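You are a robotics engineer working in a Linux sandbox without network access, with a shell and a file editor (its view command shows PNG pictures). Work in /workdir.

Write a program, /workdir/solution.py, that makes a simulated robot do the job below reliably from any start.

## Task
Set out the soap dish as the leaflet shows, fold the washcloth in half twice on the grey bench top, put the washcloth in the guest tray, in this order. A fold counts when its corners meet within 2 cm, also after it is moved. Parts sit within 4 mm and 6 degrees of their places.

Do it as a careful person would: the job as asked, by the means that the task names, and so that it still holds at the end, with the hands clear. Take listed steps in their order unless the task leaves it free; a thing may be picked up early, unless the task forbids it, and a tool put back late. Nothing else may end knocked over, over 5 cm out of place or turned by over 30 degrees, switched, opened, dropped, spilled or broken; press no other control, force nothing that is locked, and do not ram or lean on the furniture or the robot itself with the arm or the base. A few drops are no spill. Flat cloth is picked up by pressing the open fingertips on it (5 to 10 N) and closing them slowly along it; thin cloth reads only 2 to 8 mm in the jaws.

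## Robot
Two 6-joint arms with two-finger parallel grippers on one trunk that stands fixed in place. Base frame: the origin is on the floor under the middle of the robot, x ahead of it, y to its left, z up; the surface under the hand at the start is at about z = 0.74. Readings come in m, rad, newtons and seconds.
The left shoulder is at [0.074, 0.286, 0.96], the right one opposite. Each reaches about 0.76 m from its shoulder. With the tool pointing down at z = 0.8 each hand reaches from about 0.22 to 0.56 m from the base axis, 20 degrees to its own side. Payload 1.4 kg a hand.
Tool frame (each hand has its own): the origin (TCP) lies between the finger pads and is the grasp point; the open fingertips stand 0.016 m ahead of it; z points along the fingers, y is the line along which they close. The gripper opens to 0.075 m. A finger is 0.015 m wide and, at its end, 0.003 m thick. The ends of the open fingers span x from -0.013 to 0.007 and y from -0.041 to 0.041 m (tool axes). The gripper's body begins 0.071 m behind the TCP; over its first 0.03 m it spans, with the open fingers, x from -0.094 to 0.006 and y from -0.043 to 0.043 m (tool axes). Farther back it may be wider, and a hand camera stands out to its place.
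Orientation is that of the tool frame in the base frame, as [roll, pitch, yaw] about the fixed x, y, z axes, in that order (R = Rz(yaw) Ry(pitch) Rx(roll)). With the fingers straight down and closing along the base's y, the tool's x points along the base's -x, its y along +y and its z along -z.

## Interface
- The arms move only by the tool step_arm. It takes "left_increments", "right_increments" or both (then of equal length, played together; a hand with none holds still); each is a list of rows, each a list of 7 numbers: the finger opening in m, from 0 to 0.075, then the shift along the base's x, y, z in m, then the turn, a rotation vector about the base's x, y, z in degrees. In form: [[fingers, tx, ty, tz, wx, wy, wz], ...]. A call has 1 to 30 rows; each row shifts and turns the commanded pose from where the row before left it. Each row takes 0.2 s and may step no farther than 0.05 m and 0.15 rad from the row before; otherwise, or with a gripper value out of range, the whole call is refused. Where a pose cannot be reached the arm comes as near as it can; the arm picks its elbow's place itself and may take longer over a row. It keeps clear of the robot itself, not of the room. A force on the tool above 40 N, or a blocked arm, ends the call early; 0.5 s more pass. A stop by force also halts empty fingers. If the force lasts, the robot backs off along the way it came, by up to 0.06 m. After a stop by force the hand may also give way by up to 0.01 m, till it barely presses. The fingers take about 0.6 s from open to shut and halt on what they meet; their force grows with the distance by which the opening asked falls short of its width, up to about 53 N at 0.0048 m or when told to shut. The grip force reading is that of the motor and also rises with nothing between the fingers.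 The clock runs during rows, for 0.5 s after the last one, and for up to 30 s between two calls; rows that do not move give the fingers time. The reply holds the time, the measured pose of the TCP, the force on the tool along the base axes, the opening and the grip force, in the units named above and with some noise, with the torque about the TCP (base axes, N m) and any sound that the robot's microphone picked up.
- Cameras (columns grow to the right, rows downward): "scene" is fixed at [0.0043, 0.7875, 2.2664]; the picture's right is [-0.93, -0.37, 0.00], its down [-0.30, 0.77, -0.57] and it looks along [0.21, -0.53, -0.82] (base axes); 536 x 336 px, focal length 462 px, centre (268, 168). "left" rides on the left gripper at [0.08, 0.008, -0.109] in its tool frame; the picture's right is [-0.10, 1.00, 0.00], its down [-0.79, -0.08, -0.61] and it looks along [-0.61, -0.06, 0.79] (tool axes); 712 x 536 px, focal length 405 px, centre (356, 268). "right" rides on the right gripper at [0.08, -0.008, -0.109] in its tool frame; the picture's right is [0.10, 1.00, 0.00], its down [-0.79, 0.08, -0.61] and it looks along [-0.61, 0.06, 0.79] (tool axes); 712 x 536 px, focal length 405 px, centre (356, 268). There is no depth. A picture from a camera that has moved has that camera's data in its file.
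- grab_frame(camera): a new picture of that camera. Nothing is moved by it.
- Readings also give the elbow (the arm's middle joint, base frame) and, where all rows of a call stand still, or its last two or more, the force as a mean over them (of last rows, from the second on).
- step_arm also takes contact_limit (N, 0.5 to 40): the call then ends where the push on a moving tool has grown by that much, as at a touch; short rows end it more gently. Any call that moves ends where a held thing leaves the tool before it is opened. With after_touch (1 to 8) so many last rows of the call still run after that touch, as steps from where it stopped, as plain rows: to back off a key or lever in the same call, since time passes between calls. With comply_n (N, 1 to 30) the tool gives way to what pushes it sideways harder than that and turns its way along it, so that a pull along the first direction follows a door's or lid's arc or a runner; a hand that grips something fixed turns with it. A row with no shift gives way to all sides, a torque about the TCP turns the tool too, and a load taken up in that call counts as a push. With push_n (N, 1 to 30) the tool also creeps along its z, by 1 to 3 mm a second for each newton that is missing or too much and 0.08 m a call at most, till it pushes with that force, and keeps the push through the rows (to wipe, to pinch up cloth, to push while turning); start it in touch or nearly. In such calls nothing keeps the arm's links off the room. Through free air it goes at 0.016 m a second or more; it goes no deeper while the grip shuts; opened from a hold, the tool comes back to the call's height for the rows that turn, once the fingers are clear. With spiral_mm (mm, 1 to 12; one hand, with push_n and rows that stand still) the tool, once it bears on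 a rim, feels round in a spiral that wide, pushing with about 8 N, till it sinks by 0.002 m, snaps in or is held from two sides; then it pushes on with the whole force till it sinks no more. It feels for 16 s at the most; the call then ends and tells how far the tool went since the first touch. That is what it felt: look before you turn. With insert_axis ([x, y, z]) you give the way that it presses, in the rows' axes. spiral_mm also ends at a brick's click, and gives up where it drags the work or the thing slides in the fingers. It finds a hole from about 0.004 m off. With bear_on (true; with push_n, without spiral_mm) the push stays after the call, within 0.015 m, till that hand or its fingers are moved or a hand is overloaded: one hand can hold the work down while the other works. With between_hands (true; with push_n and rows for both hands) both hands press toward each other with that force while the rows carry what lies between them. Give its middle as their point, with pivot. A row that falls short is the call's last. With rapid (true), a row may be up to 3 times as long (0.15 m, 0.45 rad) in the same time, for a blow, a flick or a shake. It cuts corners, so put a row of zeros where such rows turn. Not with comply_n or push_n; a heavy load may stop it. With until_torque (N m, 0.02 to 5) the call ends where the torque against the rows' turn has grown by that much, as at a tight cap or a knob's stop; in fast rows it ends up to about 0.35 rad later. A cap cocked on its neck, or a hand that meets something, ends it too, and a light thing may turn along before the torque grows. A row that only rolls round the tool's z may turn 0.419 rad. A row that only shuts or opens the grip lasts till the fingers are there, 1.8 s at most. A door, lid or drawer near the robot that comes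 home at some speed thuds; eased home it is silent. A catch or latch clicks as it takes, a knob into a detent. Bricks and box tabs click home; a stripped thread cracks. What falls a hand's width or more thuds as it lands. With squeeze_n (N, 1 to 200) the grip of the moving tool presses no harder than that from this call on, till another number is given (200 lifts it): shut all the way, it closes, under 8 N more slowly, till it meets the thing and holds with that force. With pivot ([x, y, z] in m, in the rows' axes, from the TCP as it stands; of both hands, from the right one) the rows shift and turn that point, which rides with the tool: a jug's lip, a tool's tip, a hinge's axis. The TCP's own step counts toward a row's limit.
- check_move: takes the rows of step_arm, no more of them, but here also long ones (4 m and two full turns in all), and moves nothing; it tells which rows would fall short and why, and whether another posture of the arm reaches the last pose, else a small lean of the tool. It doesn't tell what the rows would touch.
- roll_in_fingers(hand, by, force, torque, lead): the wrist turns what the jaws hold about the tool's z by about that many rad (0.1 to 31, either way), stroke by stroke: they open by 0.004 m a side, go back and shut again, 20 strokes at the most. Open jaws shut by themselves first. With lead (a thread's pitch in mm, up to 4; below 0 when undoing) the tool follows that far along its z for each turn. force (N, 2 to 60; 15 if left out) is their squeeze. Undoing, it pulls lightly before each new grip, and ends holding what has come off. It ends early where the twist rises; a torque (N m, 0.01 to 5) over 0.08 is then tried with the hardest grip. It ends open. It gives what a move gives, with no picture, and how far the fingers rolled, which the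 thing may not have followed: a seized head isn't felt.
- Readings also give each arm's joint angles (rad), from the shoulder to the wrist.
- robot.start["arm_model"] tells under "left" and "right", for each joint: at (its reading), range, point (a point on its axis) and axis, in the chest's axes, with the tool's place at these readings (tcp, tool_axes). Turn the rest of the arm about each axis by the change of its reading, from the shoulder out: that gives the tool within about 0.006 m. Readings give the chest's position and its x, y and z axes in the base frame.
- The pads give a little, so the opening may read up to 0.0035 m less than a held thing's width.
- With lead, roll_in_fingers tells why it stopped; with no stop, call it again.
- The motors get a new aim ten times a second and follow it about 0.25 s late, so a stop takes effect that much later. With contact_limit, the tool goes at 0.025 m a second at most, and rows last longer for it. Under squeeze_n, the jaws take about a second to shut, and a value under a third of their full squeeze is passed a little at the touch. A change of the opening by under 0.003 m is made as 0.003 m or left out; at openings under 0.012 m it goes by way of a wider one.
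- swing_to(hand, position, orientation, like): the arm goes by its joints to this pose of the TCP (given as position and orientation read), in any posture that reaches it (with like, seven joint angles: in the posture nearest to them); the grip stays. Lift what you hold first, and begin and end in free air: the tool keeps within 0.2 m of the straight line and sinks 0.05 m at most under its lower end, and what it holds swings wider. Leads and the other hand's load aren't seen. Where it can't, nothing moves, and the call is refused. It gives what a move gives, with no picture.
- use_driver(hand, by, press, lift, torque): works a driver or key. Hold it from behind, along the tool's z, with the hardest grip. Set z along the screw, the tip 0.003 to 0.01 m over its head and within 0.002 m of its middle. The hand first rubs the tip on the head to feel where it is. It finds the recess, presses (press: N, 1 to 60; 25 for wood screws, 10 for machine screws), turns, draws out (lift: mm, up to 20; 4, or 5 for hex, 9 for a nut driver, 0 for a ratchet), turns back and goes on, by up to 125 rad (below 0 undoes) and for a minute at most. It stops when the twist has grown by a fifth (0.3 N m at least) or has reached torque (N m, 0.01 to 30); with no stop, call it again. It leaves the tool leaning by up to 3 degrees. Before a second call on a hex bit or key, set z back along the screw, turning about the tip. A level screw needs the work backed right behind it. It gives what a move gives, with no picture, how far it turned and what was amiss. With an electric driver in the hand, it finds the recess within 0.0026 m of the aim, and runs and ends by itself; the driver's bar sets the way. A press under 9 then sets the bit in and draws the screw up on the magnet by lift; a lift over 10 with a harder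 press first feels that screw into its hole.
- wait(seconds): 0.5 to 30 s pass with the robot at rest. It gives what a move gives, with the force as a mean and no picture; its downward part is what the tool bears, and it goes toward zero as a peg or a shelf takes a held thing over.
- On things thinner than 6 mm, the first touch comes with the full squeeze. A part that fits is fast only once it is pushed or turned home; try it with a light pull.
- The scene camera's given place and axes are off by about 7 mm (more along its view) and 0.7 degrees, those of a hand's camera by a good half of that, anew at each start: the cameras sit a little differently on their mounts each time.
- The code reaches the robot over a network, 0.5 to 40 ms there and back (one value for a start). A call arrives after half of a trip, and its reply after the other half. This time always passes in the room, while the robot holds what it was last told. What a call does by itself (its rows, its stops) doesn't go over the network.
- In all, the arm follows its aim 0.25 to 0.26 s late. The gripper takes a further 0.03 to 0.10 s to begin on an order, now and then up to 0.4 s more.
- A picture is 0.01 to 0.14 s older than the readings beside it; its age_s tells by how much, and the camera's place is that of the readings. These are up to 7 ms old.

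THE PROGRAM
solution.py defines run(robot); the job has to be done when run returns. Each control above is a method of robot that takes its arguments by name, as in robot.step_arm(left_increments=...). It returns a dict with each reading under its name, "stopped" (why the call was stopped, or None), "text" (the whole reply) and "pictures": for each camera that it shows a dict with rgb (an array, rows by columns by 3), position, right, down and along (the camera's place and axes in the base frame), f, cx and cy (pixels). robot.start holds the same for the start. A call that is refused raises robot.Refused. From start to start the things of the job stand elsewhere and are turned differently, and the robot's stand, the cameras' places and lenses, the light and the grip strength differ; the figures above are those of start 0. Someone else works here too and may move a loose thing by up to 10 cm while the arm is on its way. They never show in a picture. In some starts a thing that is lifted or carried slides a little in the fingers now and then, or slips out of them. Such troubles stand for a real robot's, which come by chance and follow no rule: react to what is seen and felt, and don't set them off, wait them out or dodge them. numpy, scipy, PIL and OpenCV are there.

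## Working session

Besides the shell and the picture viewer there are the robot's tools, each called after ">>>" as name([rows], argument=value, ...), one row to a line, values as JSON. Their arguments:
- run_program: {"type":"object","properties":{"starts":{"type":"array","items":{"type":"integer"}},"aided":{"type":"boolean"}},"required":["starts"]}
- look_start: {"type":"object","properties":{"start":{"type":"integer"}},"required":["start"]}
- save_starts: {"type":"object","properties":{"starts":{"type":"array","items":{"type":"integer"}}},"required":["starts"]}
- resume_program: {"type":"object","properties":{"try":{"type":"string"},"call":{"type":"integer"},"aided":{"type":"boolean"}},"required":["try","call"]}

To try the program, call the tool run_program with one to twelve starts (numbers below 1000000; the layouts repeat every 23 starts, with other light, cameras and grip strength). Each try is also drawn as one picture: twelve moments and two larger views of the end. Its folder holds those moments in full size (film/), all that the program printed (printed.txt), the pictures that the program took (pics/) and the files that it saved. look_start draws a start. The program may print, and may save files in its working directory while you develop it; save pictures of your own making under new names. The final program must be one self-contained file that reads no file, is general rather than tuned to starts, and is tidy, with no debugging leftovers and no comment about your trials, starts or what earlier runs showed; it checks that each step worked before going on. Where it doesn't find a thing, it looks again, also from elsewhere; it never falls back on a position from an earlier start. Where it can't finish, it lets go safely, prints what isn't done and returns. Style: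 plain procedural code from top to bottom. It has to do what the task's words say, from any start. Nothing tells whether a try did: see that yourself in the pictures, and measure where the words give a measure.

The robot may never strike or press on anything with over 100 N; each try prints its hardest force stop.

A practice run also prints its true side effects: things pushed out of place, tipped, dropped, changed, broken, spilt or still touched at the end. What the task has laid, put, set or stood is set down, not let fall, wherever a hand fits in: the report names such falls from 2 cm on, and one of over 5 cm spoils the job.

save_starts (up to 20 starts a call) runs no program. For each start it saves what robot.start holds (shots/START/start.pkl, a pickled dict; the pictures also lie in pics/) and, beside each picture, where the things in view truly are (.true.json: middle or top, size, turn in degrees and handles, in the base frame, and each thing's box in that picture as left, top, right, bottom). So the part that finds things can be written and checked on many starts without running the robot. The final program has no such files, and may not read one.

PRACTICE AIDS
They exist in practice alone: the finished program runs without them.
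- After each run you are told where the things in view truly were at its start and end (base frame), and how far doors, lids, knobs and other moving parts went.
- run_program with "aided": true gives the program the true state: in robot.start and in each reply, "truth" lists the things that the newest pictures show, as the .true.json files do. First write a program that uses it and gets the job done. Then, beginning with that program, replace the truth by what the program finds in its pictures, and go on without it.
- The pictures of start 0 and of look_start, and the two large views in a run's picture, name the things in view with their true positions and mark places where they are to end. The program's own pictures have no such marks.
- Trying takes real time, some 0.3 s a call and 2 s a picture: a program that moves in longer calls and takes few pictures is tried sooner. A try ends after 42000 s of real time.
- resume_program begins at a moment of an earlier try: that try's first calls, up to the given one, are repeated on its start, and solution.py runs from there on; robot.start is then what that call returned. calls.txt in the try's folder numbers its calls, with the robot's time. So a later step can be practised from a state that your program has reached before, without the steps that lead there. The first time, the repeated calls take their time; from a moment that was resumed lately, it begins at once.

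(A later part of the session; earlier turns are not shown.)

```bash
cd /workdir; cat src/30_survey.py; cat dev/hooks.py; cat dev/x14.py dev/e11.py dev/e9.py
```

```text
# ------------------------------------------------------------------ looking round

def bearing(hand, point):
    away = point - ARM[hand]["point"][0]
    return np.arctan2(away[1], away[0])


def view_pose(hand, target, distance, axes, above):
    """The pose from which the camera sees the target at this angle above its axis."""
    place, camera_axes = ARM[hand]["camera"]
    return target - axes @ (distance * camera_axes @ [0, -np.sin(above), np.cos(above)] + place), axes


def go_look(hand, target, distance, swing=0.0, lean=-15 * DEG, side=0.0, above=6 * DEG, floor=0.85):
    """Takes a picture of the target from the free pose in reach that is most like the one asked."""
    park(OTHER[hand])
    costs, poses = [], []
    for farther in (0, -0.03, 0.04, 0.08, 0.13, 0.2, 0.3):
        for share in (1, 0.75, 0.5, 0.25, 0):
            for more in np.arange(-20, 56, 5) * DEG:
                axes = tool_axes(bearing(hand, target) + swing * share, lean + more, side * share)
                pose = view_pose(hand, target, distance + farther, axes, above)
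                if pose[0][2] >= floor and 0.16 < pose[0][0] < 0.57 and -27 * DEG < lean + more < 35 * DEG:
                    costs.append((farther / 0.06) ** 2 + ((1 - share) / 0.4) ** 2 + (more / (15 * DEG)) ** 2)
                    poses.append(pose)
    if not poses:
        return None
    costs = np.where(joints_for(hand, poses)[1] > 0.03, costs, np.inf)
    if np.isinf(costs.min()):
        return None
    travel(hand, poses[costs.argmin()], 0.86)
    return still_look(hand)


def still_look(hand):
    """A picture from the hand's camera once the arm has come to rest."""
    for _ in range(3):
        before = hand_pose(hand)
        set_grip(hand, ARM[hand]["grip"], 1)
        if miss(hand, before) < 0.0005:
            break
    return look(hand)


def nearest_hand(point):
    return min(HANDS, key=lambda hand: np.linalg.norm((point - ARM[hand]["point"][0])[:2]))


def turned_like(pose, model):
    """The pose or its half turn, whichever is more like the model."""
    return pose if pose[1][:, 0] @ model[1][:, 0] > 0 else compose(pose, flat_pose(0, 0, 0, np.pi))


def measure(view, name, guess, radius=0.05):
    """Measures a thing that stands upright within radius of the guess; None if it doesn't show there."""
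    if view is None:
        return None
    sure = is_calibrated(view["camera"])
    spread = np.r_[0.01, 0.01, 0.004, DEG, DEG, 5 * DEG] * (1 if sure else [2, 2, 4, 4, 4, 1])
    starts = [guess] + [turned_like(pose, guess) for pose in candidates([view], name, 2, guess[0], radius, guess[0][2])]
    if name == "tray" and name not in THINGS:
        starts += [compose(pose, flat_pose(0, 0, 0, np.pi)) for pose in starts]
    search = 0.02 if name == "tray" and not sure else 0.007
    others = {other: pose for other, pose in THINGS.items() if other not in (name, "tray")
              and np.linalg.norm(pose[0] - guess[0]) > 0.04}
    return best_fit(view, name, starts, spread, search, others, 0.42 if name == "rest" else 0.5, 150 if name == "tray" else 30)


def sight(hand, name, guess, distance, *angles, **options):
    """Goes to look at a thing on the bench, and notes it if it is there."""
    view = go_look(hand, guess[0] + 0.01 * UP, distance, *angles, **options)
    found = measure(view, name, guess, 0.07)
    if found:
        note_sight(view, name, found)
    return found and view


def overview(hand, shift=0.0):
    """Pictures of this hand's half of the work place."""
    side = 1 if hand == "left" else -1
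    views = [go_look(hand, np.array([x, side * y, BENCH_Z]), distance, swing * side + shift, lean, above=14 * DEG, floor=0.89)
             for x, y, distance, swing, lean in ((0.27, 0.15, 0.33, -0.3, -0.4), (0.50, 0.26, 0.43, 0.0, 0.0),
                                                 (0.55, 0.0, 0.45, 0.2, 0.1))]
    return [view for view in views if view]


def confirm(name, guess):
    """Whether the thing stands at the guess, in two pictures from different sides."""
    hand = "right" if name == "tray" else nearest_hand(guess[0])
    distance, floor = (0.32, 0.85) if name == "tray" else (0.23, 0.82)
    known = THINGS.pop(name, None), MARKS.pop(name, None), len(SIGHTS)
    if known[1] and apart(known[0], guess) < 0.01:
        THINGS[name], MARKS[name] = known[:2]
    if sight(hand, name, guess, distance, -20 * DEG, floor=floor):
        mark = MARKS[name]
        for swing in (40 * DEG, -55 * DEG):
            if sight(hand, name, THINGS[name], distance, swing, floor=floor) and MARKS[name] is mark:
                return True
    del SIGHTS[known[2]:]
    THINGS.pop(name, None)
    MARKS.pop(name, None)
    return False


def find(name, views=()):
    """Looks for a thing on the bench: where it was, in these views, then in new ones from elsewhere."""
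    if name in THINGS and confirm(name, levelled(THINGS[name], BENCH_Z)):
        return True
    for shift in (None, 0.0, 0.6, -0.6):
        if shift is not None:
            views = overview("left", shift) + overview("right", shift) + [look("scene")]
        for guess in candidates(views, name, 4) if views else []:
            if confirm(name, guess):
                return True
    return False


def bench_edge(views, axis, inner, outer, across):
    """The first long straight edge of the grey top on the way from inner to outer along this axis."""
    along = np.arange(inner, outer, np.sign(outer - inner) * CELL)
    grid = np.stack(np.meshgrid(along, np.arange(*across, CELL), indexing="ij"), -1)[..., ::1 - 2 * axis]
    total, weight = 0.0, 15.0
    for view in views:
        light, shown = from_above(view, view["log"], BENCH_Z, grid)
        grey = from_above(view, colourful(view), BENCH_Z, grid)[0] < 0.12
        shown = (shown[4:] > 0) & (shown[:-4] > 0) & grey[:-4]
        step = np.clip((light[4:] - light[:-4]) / 0.2, -1, 1) * shown[..., None]
        total, weight = total + abs(step.sum(1)).max(1), weight + shown.sum(1)
    score = ndimage.gaussian_filter1d(total / weight, 1.5)
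    peaks = (score == ndimage.maximum_filter1d(score, 15)) & (score > 0.65 * score.max())
    dbg("edge", axis, along[2:-2][peaks], score[peaks], score[:max(1, peaks.argmax() - 8)].max())
    return along[2 + peaks.argmax()]


def beside(name):
    """For each cell of the grid, about how far it lies outside a thing."""
    position, axes = THINGS[name]
    return (abs((GRID - position[:2]) @ axes[:2, :2]) - SHAPES[name]["size"][:2] / 2).max(2)


def map_bench(views):
    """Notes the bench top's edges, and the cells on which something coloured other than the known things lies."""
    total, weight = 0.0, 0.01
    for view in views:
        colour, shown = from_above(refresh(view), colourful(view), BENCH_Z + 0.005)
        total, weight = total + shown * (colour > 0.15), weight + shown
    BENCH["taken"] = (total / weight > 0.6) & (np.min([beside(name) for name in THINGS], axis=0) > 0.015)
    BENCH["front"] = bench_edge(views, 0, 0.38, 0.12, (-0.45, 0.2))
    BENCH["left"] = bench_edge(views, 1, 0.15, 0.55, (BENCH["front"] + 0.02, 0.75))


def survey():
    """Calibrates the cameras and arms on the tray and the parts, and finds the bench top's edges."""
    views = {hand: overview(hand) for hand in HANDS}
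    park("right")
    scene = look("scene")
    for hand in HANDS:
        calibrate_camera(hand, views[hand])
    if not find("tray", [refresh(view) for view in views["left"] + views["right"]] + [scene]):
        return False
    for hand, stands in (("right", ((0.30, 45, 10, 12), (0.26, 0, 10, -15), (0.28, -50, 0, 0), (0.33, -40, -25, 12))),
                         ("left", ((0.42, 0, -20, 0), (0.36, 25, -10, 12), (0.34, -35, -10, -12), (0.28, -10, 0, 0)))):
        for distance, *angles in stands:
            view = sight(hand, "tray", THINGS["tray"], distance, *np.array(angles) * DEG, floor=0.88 if hand == "left" else 0.85)
            views[hand] += [view] if view else []
    for hand in HANDS:
        calibrate_camera(hand, views[hand])
    calibrate()
    views = views["left"] + views["right"]
    map_bench(views)
    for name in PARTS:
        if not find(name, [refresh(view) for view in views] + [scene]):
            return False
    for hand in HANDS:
        for name in PARTS:
            if hand != nearest_hand(THINGS[name][0]):
                sight(hand, name, THINGS[name], 0.25, floor=0.85)
    map_bench(views)
    return True
# ---------------- dev hooks (never in the final file)
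import pickle, os, time, json, traceback
np.set_printoptions(precision=4, suppress=True, linewidth=220)
_LOG = open('dbg.txt', 'w')
_FLOG = open('force.txt', 'w')
_T0 = time.process_time()
def dbg(*a):
    n = ROBOT['link'].n if ROBOT else 0
    print(f'[{n}]', *[(f'{x:.4f}' if isinstance(x, (float, np.floating)) else x) for x in a], file=_LOG, flush=True)
def ps(p): return f'({p[0][0]:.4f} {p[0][1]:.4f} {p[0][2]:.4f} | {yaw_of(p[1])/DEG:.1f})'
class Proxy:
    def __init__(s, robot, n=0):
        s.r = robot; s.start = robot.start; s.Refused = robot.Refused; s.n = n; s.truth = {}; s.note(robot.start)
    def note(s, r):
        for t in r.get('truth') or []:
            s.truth[t['name'] + ('' if 'centre' in t else ' top')] = t
    def __getattr__(s, name):
        f = getattr(s.r, name)
        def g(**k):
            r = f(**k); s.n += 1; s.note(r)
            if name != 'grab_frame' and 'left_contact_force' in r:
                print(s.n, round(r['time_s'], 1), *[(h[0], np.round(r[h + '_contact_force']).tolist(), np.round(np.array(r[h + '_joint angles'])[JOINTS], 2).tolist(), r[h + '_grip_width']) for h in HANDS if h + '_increments' in k], file=_FLOG, flush=True)
            if r.get('stopped') or 'out of reach' in r.get('text', ''):
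                dbg('STOP', r.get('stopped'), [l[:300] for l in r['text'].split('\n') if not l.startswith(('left_', 'right_', 'chest', 'time_s', 'stopped'))])
            for line in r.get('text', '').split('\n'):
                if 'heard' in line.lower() or 'sound' in line.lower() or 'thud' in line.lower(): dbg('SOUND', line[:200])
            return r
        return g
_NAMES = {'tray': 'guest tray', 'dish': 'soap dish', 'rest': 'slatted soap rest', 'soap': 'soap bar'}
def true_pose(n):
    t = ROBOT['link'].truth.get(_NAMES[n])
    return t and flat_pose(*t['centre'][:2], t['foot_top_z'][0], t['yaw'] * DEG)
def true_lie(n):
    p, t = true_pose(n), true_pose('tray')
    if not p or not t: return ''
    tr = ROBOT['link'].truth[_NAMES[n]]; o = compose(inverse(seat_of(n, t)), p)
    return f"TRUE {(o[0] * 1000).round(1)} yaw {wrap(yaw_of(o[1]), np.pi) / DEG:.1f} tilt {tr['tilt']}"
def true_cloth():
    t = ROBOT['link'].truth.get('washcloth')
    return t and np.array(t['own_corners'])
_VIEWS = []
_look = look
def look(camera):
    v = _look(camera); L = ROBOT['link']
    _VIEWS.append({'n': L.n, 'camera': camera, 'q': v.get('q'), 'width': v.get('width'), 'f': v['f'], 'centre': v['centre'], 'pose': v['pose'],
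                   'truth': dict(L.truth), 'error': {h: ARM[h]['error'] for h in HANDS}, 'mount': {h: ARM[h]['camera'] for h in HANDS},
                   'qs': {h: ARM[h]['q'] for h in HANDS}, 'widths': {h: ARM[h]['width'] for h in HANDS},
                   'things': dict(THINGS), 'bench': dict(BENCH)})
    v['n'] = L.n
    pickle.dump((ARM, _VIEWS), open('views.pkl', 'wb'))
    return v
def checkpoint(name):
    L = ROBOT['link']
    set_grip('left', ARM['left']['grip'], 1)
    pickle.dump((ARM, THINGS, MARKS, SIGHTS, BENCH, L.n, L.truth), open(f'state_{name}.pkl', 'wb'))
    dbg('CHECKPOINT', name, 'call', L.n, 'cpu', time.process_time() - _T0)
def restore(robot, path):
    a, t, m, s, b, n, truth = pickle.load(open(path, 'rb'))
    ARM.update(a); THINGS.update(t); MARKS.update(m); SIGHTS.extend(s); BENCH.update(b)
    ROBOT['link'] = Proxy(robot, n); ROBOT['link'].truth = truth | ROBOT['link'].truth
    for h in HANDS: ARM[h]['range'][2, 0] = 0.55; ARM[h].setdefault('bias', np.zeros(6))
    take_reading(robot.start)
def resume_state(robot, pattern):
    import glob
    best = None
    for path in glob.glob('/workdir/runs/' + pattern):
        a = pickle.load(open(path, 'rb'))[0]; ARM.update(a)
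        d = sum(np.linalg.norm(chain(h, a[h]['q'])[0][0] - np.array(robot.start[h + '_position'])) for h in HANDS)
        if best is None or d < best[0]: best = d, path
    restore(robot, best[1]); dbg('restored', best)
    return int(best[1].split('_start')[1].split('/')[0])
def start_number(): return int(os.getcwd().split('_start')[-1])
def cloth_log(tag, cam='scene'):
    t = ROBOT['link'].truth.get('washcloth')
    if not t: return ''
    look(cam); t = ROBOT['link'].truth.get('washcloth')
    c = np.array(t['own_corners']); c[:, 2] -= BENCH_Z
    d = lambda i, j: int(round(np.linalg.norm(c[i] - c[j]) * 1000))
    dbg('CLOTH', tag, (c * 1000).round().astype(int).tolist(), 'd03', d(0, 3), 'd12', d(1, 2), 'd01', d(0, 1), 'd23', d(2, 3), 'd02', d(0, 2), 'd13', d(1, 3), 'open', t['lies_open'], 'top', round(t['top_z'] - BENCH_Z, 3),
        'w', [ARM[h]['width'] for h in HANDS], 't', ROBOT['reply']['time_s'])
    return ''
def pinch_log(poses):
    out = ''
    for h, p in poses.items():
        n = hand_pose(h); d = n[0] - p[0]; close = unit(p[1][:, 1] * [1, 1, 0])
        out += f"{h[0]}: along {d @ close * 1000:.1f} across {d @ np.cross(close, UP) * 1000:.1f} z {d[2] * 1000:.1f} tilt {(np.arcsin(n[1][2, 1]) - np.arcsin(p[1][2, 1])) / DEG:.2f} yaw {turn_of(n[1] @ p[1].T)[2] / DEG:.1f} w {ARM[h]['width'] * 1000:.1f} | "
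    return out
def bx(b): return b and f"{ps(b['pose'])} size {(b['size']*1000).round()} stray {b['stray']*1000:.0f} gaps {(b['gaps']*1000).round()} corners {(b['corners'][:, :2]*1000).round().astype(int).tolist()}"
_run = globals().get('run')
def run(robot):
    _run(Proxy(robot))
def rel_log(tag):
    look('scene'); c = true_cloth() * 1000; c[:, 2] -= 740; m = c.mean(0) * [1, 1, 0]
    g = max(np.linalg.norm((c[i] - c[j])[:2]) for i in range(4) for j in range(i)); g3 = max(np.linalg.norm(c[i] - c[j]) for i in range(4) for j in range(i)); t = ROBOT['link'].truth['washcloth']
    line = f"{tag}: xy {g:.0f} 3d {g3:.0f} at {m[:2].round().astype(int).tolist()} {(c - m).round().astype(int).tolist()} top {(t['top_z'] - BENCH_Z) * 1000:.0f}"
    dbg('REL', line); print(line); return g
def pat(hand, point, force=5):
    ARM[hand]['grip'] = 0.012
    pose = pinch_pose(hand, point, bearing(hand, point), 2 * DEG)
    if not pose: return
    travel(hand, raised(pose, 0.06), 0.84); move({hand: raised(pose, 0.016)}, 0.006, touching=True); press([hand], force); back_off(hand, 0.07)
def second_half(box):
    ok = fold_second(box); rel_log(f'quarter {ok}')
    box = {'pose': flat_pose(fold_place(SIDE / 2)[0] + 0.052, BENCH['left'] - 0.18, BENCH_Z, 0), 'size': np.array([0.145, 0.145])}
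    checkpoint('quarter')
    box = ok and turn_to_tray(box)
    if not box: return
    rel_log('turned'); park('left')
    if take_folded(box):
        tow_into_tray(); rel_log('in tray')
        well, way = way_in()
        go_look('right', well, 0.3, 0, -12 * DEG, above=16 * DEG)
        c = true_cloth().mean(0); pat('right', np.r_[(c + 0.02 * unit(well - c))[:2], well[2]]); rel_log('patted')
def run(robot):
    resume_state(robot, '018_start*/state_half.pkl')
    k = int(os.getcwd().split('/')[-1][:3]) - FIRST
    c = true_cloth(); m = np.r_[c.mean(0)[:2] - [0.068, 0], BENCH_Z]
    box = {'pose': (m, np.eye(3)), 'size': np.array([0.14, 0.28])}
    TRY.update(inset=0.035, tilt2=50, take=(45, 0.016, 0.06), tow=0.07); TRY.update(PLAN[k]); print(TRY)
    second_half(box)
FIRST = 30
PLAN = [{}]
STARTS = [3, 5, 7, 9, 10, 11, 2, 4, 13, 15, 16, 18]
def parts_report():
    t=true_pose('tray')
    for n in PARTS:
        p=ROBOT['link'].truth.get(_NAMES[n])
        if p and t:
            o=compose(inverse(seat_of(n,t)),true_pose(n)); print(n,(o[0]*1000).round(0),round(wrap(yaw_of(o[1]),np.pi)/DEG),p['tilt'],end='; ')
    print()
def run(robot):
    set_up(Proxy(robot))
    assert survey()
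    checkpoint('survey')
    for name in PARTS:
        try: ok = set_out(name); print(name,ok,ROBOT['link'].n,end=' ')
        except Exception:
            dbg(traceback.format_exc()); print(name, 'EXC', end=' ')
            for h in HANDS: let_go(h)
        checkpoint(name)
    park('right'); look('scene')
    parts_report()
    checkpoint('parts')
    cloth_experiment(variant(STARTS.index(start_number())))
```

```bash
cd /workdir; cat src/40_parts.py
```

```text
# ------------------------------------------------------------------ choosing how to take a part

LEANS = np.arange(-20, 36, 5) * DEG
SIDES = (0, -3, 3, -6, 6)   # sideways tilts that a grip may have, in degrees
GRIP_HEIGHT = {"dish": 0.008, "rest": 0.011, "soap": 0.009}   # of the fingertips above a part's foot
SEAT = {"dish": TRAY_FLOOR, "rest": TRAY_FLOOR + 0.004, "soap": TRAY_FLOOR + 0.026}   # its foot in the tray
RIM = {"dish": DECK, "rest": TRAY_FLOOR + 0.0185, "soap": TRAY_FLOOR + 0.026}          # what it has to clear


def grip_on(name, lean, flip=0.0, side=0.0, height=0.0):
    """The fingertips' pose in a part's own frame."""
    return (max(height, GRIP_HEIGHT[name]) + 0.007 * abs(np.sin(lean))) * UP, tool_axes(flip, lean, side)


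def grip_costs(hand, name, poses, sides=(0,)):
    """For each pose of a part and each lean: the cost of the best grip in reach, and its flip and side tilt."""
    choices = np.array([(flip, side * DEG) for flip in (0, np.pi) for side in sides])
    grips = [grip_on(name, lean, *choice) for lean in LEANS for choice in choices]
    tips = [compose(pose, grip) for pose in poses for grip in grips]
    room = np.minimum(joints_for(hand, tips)[1], joints_for(hand, [raised(tip, 0.035) for tip in tips])[1])
    room = room.reshape(len(poses), len(LEANS), len(choices))
    costs = (abs(choices[:, 1]) / (2 * DEG) + ((LEANS[:, None] - 5 * DEG) / (22 * DEG)) ** 2
             + np.where(room > 0.015, 0.1 / (abs(room) + 0.05), np.inf))
    return costs.min(2), choices[costs.argmin(2)]


def clearance(without):
    """For each cell of the grid, how far it is to the bench's edges and to all things but this one."""
    free = ~BENCH["taken"] & (bench_margin(GRID) > -0.015)
    for name in THINGS.keys() - {without}:
        free &= beside(name) > 0
    return ndimage.distance_transform_edt(free) * CELL


def seat_of(name, tray):
    return compose(tray, flat_pose(0, POCKET_Y, SEAT[name], 0))


def at_seat(name):
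    return np.linalg.norm(THINGS[name][0] - seat_of(name, THINGS["tray"])[0]) < 0.02


def plan_carry(name):
    """The hand and lean for a part, and the free spot to take it to first if it can't go to the tray at once."""
    take = {hand: grip_costs(hand, name, [THINGS[name]], SIDES)[0][0] for hand in HANDS}
    put = grip_costs("right", name, [seat_of(name, THINGS["tray"])], SIDES + (-9, 9))[0][0]
    plans = [((take["right"] + put).min(), "right", LEANS[(take["right"] + put).argmin()], None)]
    free = clearance(name)[::10, ::10]
    cells = GRID[::10, ::10]
    near = (free > 0.055) & (cells[..., 0] < 0.58) & (cells[..., 1] > THINGS["tray"][0][1])
    near &= np.linalg.norm(cells - ARM["right"]["point"][0][:2], axis=2) < 0.62
    spots = [flat_pose(*cell, BENCH_Z, yaw) for cell in cells[near] for yaw in np.arange(0, np.pi, 15 * DEG)]
    if spots and plans[0][0] > 5 and not at_seat(name):
        there = {hand: grip_costs(hand, name, spots)[0] for hand in HANDS}
        onwards = (there["right"] + put).min(1) + np.repeat(0.1 / np.minimum(free[near], 0.08), 12)
        for hand in HANDS:
            costs = take[hand] + there[hand] + onwards[:, None]
            spot, lean = np.unravel_index(costs.argmin(), costs.shape)
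            plans.append((costs.min() + 2, hand, LEANS[lean], spots[spot]))
    cost, *plan = min(plans, key=lambda plan: plan[0])
    dbg("plan", name, [(round(float(p[0]), 1), p[1], round(p[2] / DEG), p[3] and ps(p[3])) for p in plans])
    return plan if np.isfinite(cost) else None


# ------------------------------------------------------------------ moving a part

def holds(hand, name):
    return abs(ARM[hand]["width"] - SHAPES[name]["size"][1] + 0.001) < 0.006


def take_part(hand, name, lean):
    """Grips a part and lifts it a little. Gives its pose in the hand, or None."""
    pose, again = THINGS[name], at_seat(name)
    flip, side = grip_costs(hand, name, [pose], SIDES + (-9, 9))[1][0, abs(LEANS - lean).argmin()]
    height = RIM[name] + 0.003 + BENCH_Z - pose[0][2] if again else 0.0
    grip = grip_on(name, lean, flip, side, height)
    park(OTHER[hand])
    ARM[hand]["grip"] = OPEN if again else min(OPEN, SHAPES[name]["size"][1] + 0.02)
    travel(hand, raised(compose(pose, grip), 0.045), 0.85)
    for above in (0.022, 0.0):
        found = measure(still_look(hand), name, pose, 0.02)
        if found and apart(found["pose"], pose) < 0.025:
            pose = levelled(found["pose"], found["pose"][0][2])
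        elif not again:
            return back_off(hand)
        dbg("take", name, ps(pose), "hand", ps(hand_pose(hand)))
        move({hand: raised(compose(pose, grip), above)}, 0.008, 0.0015)
    MARKS.pop(name, None)
    dbg("grip at", (hand_pose(hand)[0] - compose(pose, grip)[0]) * 1000, miss(hand, compose(pose, grip)))
    set_grip(hand, 0.0, 8, squeeze_n=25)
    dbg("width", ARM[hand]["width"])
    if not holds(hand, name):
        return let_go(hand)
    held = compose(inverse(hand_pose(hand)), pose)
    move({hand: raised(hand_pose(hand), 0.03)}, 0.01)
    upright = inverse(grip_on(name, lean, flip))
    return part_in_hand(still_look(hand), name, (held[0] * [1, 0, 1], upright[1])) or let_go(hand)


def part_in_hand(view, name, held, thorough=True):
    """Measures anew how a part lies in the hand; None if it is gone."""
    if not holds(view["camera"], name):
        return None
    part, spread = compose(view["hand"], held), np.r_[0.005, 0.003, 0.003, 1.5 * DEG, 5 * DEG, 2 * DEG]
    slips = ((0, 0), (-0.01, 0), (0.01, 0), (0, -0.2), (0, 0.2))
    for count, share in ((1, 0.6), (5, 0.42))[thorough:]:
        starts = [compose(part, (shift * X, turn(pitch * Y))) for shift, pitch in slips[:count]]
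        found = best_fit(view, name, starts, spread, 0.005, {}, share, 15)
        if found:
            dbg("held", name, compose(inverse(part), found["pose"])[0] * 1000, turn_of(part[1].T @ found["pose"][1]) / DEG)
            return compose(inverse(view["hand"]), found["pose"])
    return held


def let_go(hand):
    set_grip(hand, OPEN, 4)
    back_off(hand)


def hand_for(hand, goal, held):
    """The fingertips' pose that puts the held part at the goal, tipped sideways if it is out of reach otherwise."""
    for side in (0, -2, 2, -4, 4, -6, 6, -9, 9):
        tipped = goal[0] + 0.029 * abs(side) * DEG * UP, goal[1] @ turn(side * DEG * X)
        pose = compose(tipped, inverse(held))
        if in_reach(hand, [pose, raised(pose, 0.02)], 0.005):
            return pose
    return None


def carry(hand, held, goal, height):
    """Takes the held part to this height over the goal, turned the way that is in reach. Gives that goal."""
    def ease(end):
        pose = compose(end, inverse(held))
        facing = abs(wrap(yaw_of(pose[1]) + np.pi - bearing(hand, end[0]))) < 2.1
        return joints_for(hand, [pose])[1][0] + (hand_for(hand, end, held) is not None) + facing

    goal = max(goal, compose(goal, flat_pose(0, 0, 0, np.pi)), key=ease)
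    travel(hand, raised(hand_for(hand, goal, held) or compose(goal, inverse(held)), height), 0.84)
    return goal


def set_on_bench(hand, name, held, spot):
    """Sets the held part down at a spot, or beside it if something has come to lie there."""
    for _ in range(4):
        spot = carry(hand, held, spot, 0.025)
        held = part_in_hand(still_look(hand), name, held)
        if not held:
            break
        THINGS[name] = spot
        move({hand: raised(compose(spot, inverse(held)), -0.005)}, 0.005, touching=True)
        dbg("set on bench", compose(hand_pose(hand), held)[0][2] - BENCH_Z)
        if compose(hand_pose(hand), held)[0][2] < BENCH_Z + 0.008:
            break
        BENCH["taken"] |= np.linalg.norm(GRID - spot[0][:2], axis=2) < 0.04
        cells = GRID[clearance(name) > 0.055]
        spot = np.r_[min(cells, key=lambda cell: np.linalg.norm(cell - spot[0][:2] + [0.02, 0])), BENCH_Z], spot[1]
    let_go(hand)
    return bool(held)


def draw_pose(hand, name, outwards, behind):
    """The pose of the shut fingertips behind a part or on it, and their tilt; None if that is out of reach."""
    (position, axes), size = THINGS[name], SHAPES[name]["size"]
    if behind:
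        spot = position + (size[1] / 2 + 0.022) * outwards + 0.012 * UP
    else:
        spot = position - 0.2 * size[0] * axes[:, 0] * (axes[:, 0] @ outwards)
        spot[2] += 0.007 if name == "dish" else size[2] + 0.003
    yaw = bearing(hand, spot)
    for tilt in np.arange(24 if behind else 15, 47, 2) * DEG:
        pose = tipped((spot, tool_axes(yaw + wrap(yaw_of(axes) - yaw, np.pi))), heading(yaw), tilt)
        if in_reach(hand, [pose, raised(pose, 0.02)], 0.15 if tilt < 40 * DEG else 0.0):
            return pose, tilt
    return None


def plan_draw(name):
    """How to slide a part into reach: the hand, its pose, the shift, and whether it hooks behind the part.
    A pressed fingertip draws a part along its length only, since sideways it would tip it over."""
    (position, axes), free, plans = THINGS[name], clearance(name), []
    lengths = np.array([0.04, 0.06, 0.08, 0.1])
    for angle in np.arange(0, 360, 15):
        outwards, behind = axes @ heading(angle * DEG), name != "dish" and angle % 180 == 90
        if outwards[0] < 0.2 or not (behind or name == "dish" or abs(wrap(angle, 180)) <= 30):
            continue
        ends = [(position - length * outwards, axes) for length in lengths]
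        room = np.minimum.accumulate([free[tuple(((end[0][:2] - GRID[0, 0]) // CELL).astype(int))] for end in ends])
        costs = np.min([grip_costs(hand, name, ends)[0].min(1) for hand in HANDS] + [np.full(4, 12.0)], axis=0)
        costs += lengths / 0.04 + np.maximum(0.05 - room, 0) / 0.005 + 2 * abs(np.sin(angle * DEG))
        for hand in HANDS:
            start = draw_pose(hand, name, outwards, behind)
            if start and outwards @ heading(bearing(hand, position)) > 0.3:
                plans.append((costs.min() + (start[1] / (25 * DEG)) ** 2, hand, start[0],
                              -(lengths[costs.argmin()] + 0.01) * outwards, behind))
    dbg("draws", [(round(float(p[0]), 1), p[1], p[3][:2].round(3).tolist(), p[4]) for p in sorted(plans, key=lambda p: p[0])[:3]])
    return min(plans, key=lambda plan: plan[0])[1:] if plans else None


def draw_nearer(name):
    """Slides a part that is out of reach towards the robot with the shut fingertips."""
    plan, (position, axes) = plan_draw(name), THINGS[name]
    if not plan:
        return
    hand, pose, shift, behind = plan
    park(OTHER[hand])
    ARM[hand]["grip"] = OPEN
    travel(hand, (pose[0] - (0.075 if behind else 0.045) * pose[1][:, 2] + 0.02 * UP, pose[1]), 0.85)
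    found = measure(still_look(hand), name, THINGS[name], 0.02)
    if not found:
        return back_off(hand)
    pose = pose[0] + found["pose"][0] - position, pose[1]
    set_grip(hand, 0.0, 4, squeeze_n=25)
    move({hand: raised(pose, 0.022 if behind else 0.008)}, 0.01, 0.003)
    move({hand: pose}, 0.005, touching=True)
    if not behind:
        press([hand], 4)
    dbg("draw", name, hand, shift, ps(hand_pose(hand)), pose[0], pose[1][:, 2])
    end = (pose if behind else hand_pose(hand))[0] + shift
    move({hand: (end, pose[1])}, 0.005, touching=True, push=0 if behind else 4)
    dbg("drawn", ps(hand_pose(hand)))
    if behind:
        move({hand: raised((end - 0.008 * unit(shift), pose[1]), 0.02)}, 0.008)
    move({hand: (hand_pose(hand)[0] - 0.02 * pose[1][:, 2] + 0.04 * UP, pose[1])}, 0.01)
    set_grip(hand, OPEN, 3)
    MARKS.pop(name, None)
    THINGS[name] = position + shift - 0.01 * unit(shift), axes


# ------------------------------------------------------------------ seating a part

LEVEL = np.eye(3)


def around(name, tray, part=None):
    """The tray and the parts that come before this one, in their places; also this one, if its pose is given."""
    things = {"tray": tray} | {other: seat_of(other, tray) for other in PARTS[:PARTS.index(name)]}
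    return things | {name: part} if part else things


def without(things, name):
    return {other: pose for other, pose in things.items() if other != name}


def tray_in_view(view, things, anew):
    """The tray's pose as a close picture shows it; with anew it is searched for, as it may have been moved."""
    tray, spread = things["tray"], np.r_[0.003, 0.003, 0.002, 0.5 * DEG, 0.5 * DEG, 0.7 * DEG] * (2 if anew else 0.5)
    starts = [tray]
    if anew:
        starts += [turned_like(pose, tray) for pose in candidates([view], "tray", 1, tray[0], 0.12)]
        starts += [compose(tray, (shift, LEVEL)) for shift in (0.012 * Y, -0.012 * Y, 0.008 * X, -0.008 * X)]
    found = best_fit(view, "tray", starts, spread, 0.007 if anew else 0.0025, without(things, "tray"), 0.5, 40)
    dbg("tray in view", found and (compose(inverse(tray), found["pose"])[0] * 1000, turn_of(tray[1].T @ found["pose"][1]) / DEG))
    return found and found["pose"]


def tray_by_dish(view, things, anew):
    """The tray's pose as the dish in its pocket shows it."""
    spread = np.r_[0.003, 0.003, 0.002, 0.5 * DEG, 0.5 * DEG, 0.7 * DEG] * (1.5 if anew else 0.5)
    found = best_fit(view, "dish", [things["dish"]], spread, 0.005 if anew else 0.003, without(things, "dish"), 0.55, 22)
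    dbg("dish in view", found and (compose(inverse(things["dish"]), found["pose"])[0] * 1000, turn_of(things["dish"][1].T @ found["pose"][1]) / DEG))
    return found and compose(found["pose"], inverse(flat_pose(0, POCKET_Y, SEAT["dish"], 0)))


def look_at_seat(hand, name, job, anew=False):
    """Measures the held part and its seat in one picture and notes them in job; False if one of them is gone."""
    view = still_look(hand)
    job["held"] = part_in_hand(view, name, job["held"], anew)
    if not job["held"]:
        return False
    part, seen = compose(view["hand"], job["held"]), None
    if anew or name == "dish":
        seen = tray_in_view(view, around(name, job["tray"], part), anew)
    if name != "dish":
        seen = tray_by_dish(view, around(name, seen or job["tray"], part), anew) or seen
    job["tray"] = seen or job["tray"]
    seat = seat_of(name, job["tray"])
    if name == "soap":
        seat = compose(seat, (ASKEW["rest"][:3] * [0.6, 0.6, 0], yaw_matrix(0.6 * ASKEW["rest"][5])))
    job.update(part=part, seat=turned_like(seat, part))
    job["lies"] = compose(inverse(job["seat"]), part)
    dbg("lies", name, job["lies"][0] * 1000, turn_of(job["lies"][1]) / DEG, true_lie(name))
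    return bool(seen) or not anew


def hand_over_seat(hand, job, lie):
    """The fingertips' pose that gives the held part this pose in its seat's frame."""
    goal = compose(job["seat"], lie)
    return hand_for(hand, goal, job["held"]) or compose(goal, inverse(job["held"]))


def hover(hand, name, job, lie):
    move({hand: hand_over_seat(hand, job, lie)}, 0.008, 0.0015)
    return look_at_seat(hand, name, job)


def line_up(hand, name, job, lie, within):
    """Nudges the held part, at its present height, till the pictures show it over this place."""
    for _ in range(4):
        shift = job["seat"][1] @ (lie[0] - job["lies"][0]) * [1, 1, 0]
        yaw = wrap(yaw_of(lie[1]) - yaw_of(job["lies"][1]))
        astray = np.linalg.norm([*shift, 0.04 * yaw])
        if astray < within:
            break
        if astray > 0.006:
            move({hand: (hand_pose(hand)[0] + shift, yaw_matrix(yaw) @ hand_pose(hand)[1])}, 0.008, 0.0015)
        else:
            nudge(hand, job["part"][0], shift, yaw)
        if not look_at_seat(hand, name, job):
            return False
    return True


def sink(hand, name, job, heights):
    """Lowers the held part straight down, by way of these heights over its seat, and looks where it has got to."""
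    start, height = hand_pose(hand), job["lies"][0][2]
    for lower in heights:
        settle(hand, raised(start, lower - height), 0.0011)
    return look_at_seat(hand, name, job)


def lower_dish(hand, job):
    """Dips a corner of the dish into the pocket and slides it against both walls. Let go, it then drops in."""
    half = SHAPES["dish"]["size"] / 2

    def dipped(corner, height, gap=0.0045):
        axes, low = turn([-8 * DEG * corner[1], 5 * DEG * corner[0], 0]), corner * half
        return low - axes @ low - gap * corner + height * UP, axes

    def ease(corner):
        poses = [compose(compose(job["seat"], dipped(corner, 0.005, gap)), inverse(job["held"])) for gap in (0.0045, -0.006)]
        return min(*joints_for(hand, poses)[1], 0.1) - max(np.arccos(-poses[0][1][2, 2]) - 25 * DEG, 0) / 4

    def depth():
        return compose(job["lies"], (corner * half, LEVEL))[0][2]

    corner = max((x * X + y * Y for x in (1, -1) for y in (1, -1)), key=ease)
    over, inside = dipped(corner, 0.012), dipped(corner, 0.0022)
    dbg("corner", corner, ease(corner), over[0] * 1000)
    for _ in range(3):
        if not (hover(hand, "dish", job, over) and line_up(hand, "dish", job, over, 0.0015)
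                and sink(hand, "dish", job, [inside[0][2]])):
            return
        if depth() < 0.0048:
            break
    for beyond in (0.003, 0.007, 0.012):
        short = (corner * -job["lies"][0])[:2]
        dbg("low corner", depth() * 1000, short * 1000)
        if short.max() < 0.0002 or depth() > 0.0065:
            break
        way = corner * np.r_[np.maximum(short, 0) + np.where(short > 0.0002, beyond, 0.002), 0]
        nudge(hand, job["part"][0], job["seat"][1] @ way * [1, 1, 0] + (0.0025 - depth()) * UP)
        if not look_at_seat(hand, "dish", job, True):
            break


def lower_rest(hand, job):
    """Lowers the rest till it is well inside the dish, with the fingertips still above the rim."""
    depth, aim = RIM["rest"] - SEAT["rest"], 0.0
    for _ in range(4):
        over = aim * X + (depth + 0.003) * UP, LEVEL
        if not (hover(hand, "rest", job, over) and line_up(hand, "rest", job, over, 0.001)):
            return
        before = job["held"]
        if not sink(hand, "rest", job, [depth, 0.0065]):
            return
        risen = (before[1].T @ job["held"][1])[2, 0]   # its front end, if the rim has tipped it in the fingers
        if abs(risen) > 0.07:
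            aim -= 0.002 * np.sign(risen)
        elif job["lies"][0][2] < depth - 0.004:
            line_up(hand, "rest", job, (0 * X, LEVEL), 0.0013)
            return


def lower_soap(hand, job):
    over = 0.005 * UP, LEVEL
    if hover(hand, "soap", job, over) and line_up(hand, "soap", job, over, 0.0015) and sink(hand, "soap", job, [0.0015]):
        line_up(hand, "soap", job, over, 0.0011)


def set_in_tray(hand, name, held):
    """Takes the held part to its seat, lines it up in pictures that show both, lowers it and lets go."""
    job, depth = {"held": held}, RIM[name] - SEAT[name]
    for last in (False, True):
        job["tray"] = THINGS["tray"]
        carry(hand, job["held"], seat_of(name, job["tray"]), depth + 0.035)
        if look_at_seat(hand, name, job, True) or not job["held"] or last:
            break
        back_off(hand)
        find_tray_with(OTHER[hand])
    if job["held"] and hover(hand, name, job, ((depth + 0.016) * UP, LEVEL)):
        {"dish": lower_dish, "rest": lower_rest, "soap": lower_soap}[name](hand, job)
    let_go(hand)
    if job["held"]:
        THINGS[name] = job["seat"]
        note_tray(job["tray"])
    return bool(job["held"])


def note_tray(pose):
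    """The tray slides easily; once it has, it is a new landmark."""
    if apart(pose, THINGS["tray"], 0.1) > 0.005:
        MARKS.pop("tray", None)
        THINGS["tray"] = levelled(pose, BENCH_Z)


def find_tray_with(hand):
    """Looks for the tray near its last place, with the hand that holds nothing."""
    guess = THINGS["tray"]
    for distance in (0.42, 0.36):
        found = measure(go_look(hand, guess[0], distance, lean=-20 * DEG, floor=0.88), "tray", guess, 0.14)
        if found:
            guess = found["pose"]
    note_tray(guess)
    park(hand)


def fits_at_seat(view, name):
    """Fits a part as if it sat in its seat, on the rim, and with each end or side on the rim.
    For each of these: the share of its edges that fit, and its shift and turn from the seat."""
    tray = tray_in_view(view, around(name, THINGS["tray"], seat_of(name, THINGS["tray"])), True)
    if not tray:
        return None
    note_tray(tray)
    if name != "dish":
        tray = tray_by_dish(view, around(name, tray, seat_of(name, tray)), True) or tray
    seat, rise, size = seat_of(name, tray), RIM[name] - SEAT[name], SHAPES[name]["size"]
    lies = [(0 * UP, LEVEL), (rise * UP, LEVEL)]
    lies += [(0.004 * way + rise / 2 * UP, turn(np.cross(way, UP) * rise / abs(way @ size))) for way in (X, -X, Y, -Y)]
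    spread = np.r_[0.003, 0.003, 0.002, 1.5 * DEG, 1.5 * DEG, 3 * DEG]
    fits = [fit(view, name, compose(seat, lie), spread, 0.005, around(name, tray)) for lie in lies]
    if not all(fits):
        return None
    lies = [compose(inverse(seat), found["pose"]) for found in fits]
    return np.array([np.r_[found["share"], lie[0], turn_of(lie[1])] for found, lie in zip(fits, lies)])


def is_seated(name):
    """Looks from two sides whether a part sits in its place, and notes where it is; None if it doesn't show there."""
    tables = []
    for swing, lean in np.array([(15, -20), (-30, 10), (50, -5)]) * DEG:
        view = go_look("right", seat_of(name, THINGS["tray"])[0], 0.2, swing, lean, above=10 * DEG, floor=0.83)
        table = fits_at_seat(view, name) if view else None
        tables += [] if table is None else [table]
        if len(tables) == 2:
            break
    if not tables:
        return None
    table = np.mean(tables, axis=0)
    best = table[np.argmax(table[:, 0] + 0.03 * (np.arange(len(table)) == 0))]
    dbg("seated", name, len(tables), table[:, 0].round(2), best[1:4] * 1000, best[4:] / DEG, true_lie(name))
    if best[0] < {"dish": 0.5, "rest": 0.3, "soap": 0.42}[name]:
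        return None
    ASKEW[name] = best[1:]
    THINGS[name] = compose(seat_of(name, THINGS["tray"]), (best[1:4], turn(best[4:])))
    astray = best[1:3] + {"dish": 0, "rest": 0.5 * ASKEW["dish"][:2], "soap": -0.5 * ASKEW["rest"][:2]}[name]
    return bool(np.linalg.norm(astray) < {"dish": 0.0032, "rest": 0.003, "soap": 0.0024}[name] and best[3] < 0.0035
                and np.linalg.norm(best[4:6]) < 3.2 * DEG and abs(best[6]) < 4 * DEG)


def bring_to_tray(name):
    """Takes a part from where it is to its seat, by way of a nearer spot if need be."""
    for _ in range(7):
        plan = plan_carry(name)
        if plan:
            hand, lean, spot = plan
            held = take_part(hand, name, lean)
            if held and spot and set_on_bench(hand, name, held, spot):
                continue
            if held and not spot and set_in_tray(hand, name, held):
                return True
        else:
            draw_nearer(name)
        if not find(name):
            break
    return False


def set_out(name):
    """Sets a part in its place, and sets it anew while the pictures show it askew."""
    for _ in range(7):
        if not bring_to_tray(name):
            break
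        seated = is_seated(name)
        if seated:
            return True
        if seated is None and not find(name):
            break
    return False
```

```bash
cd /workdir; ls runs | tail -20
```

```text
018_start2
018_start3
018_start4
018_start5
018_start7
018_start9
019_start15
019_start16
019_start3
020_start5
021_start3
022_start3
023_start3
024_start3
025_start3
026_start3
027_start3
028_start3
029_start3
030_start3
```

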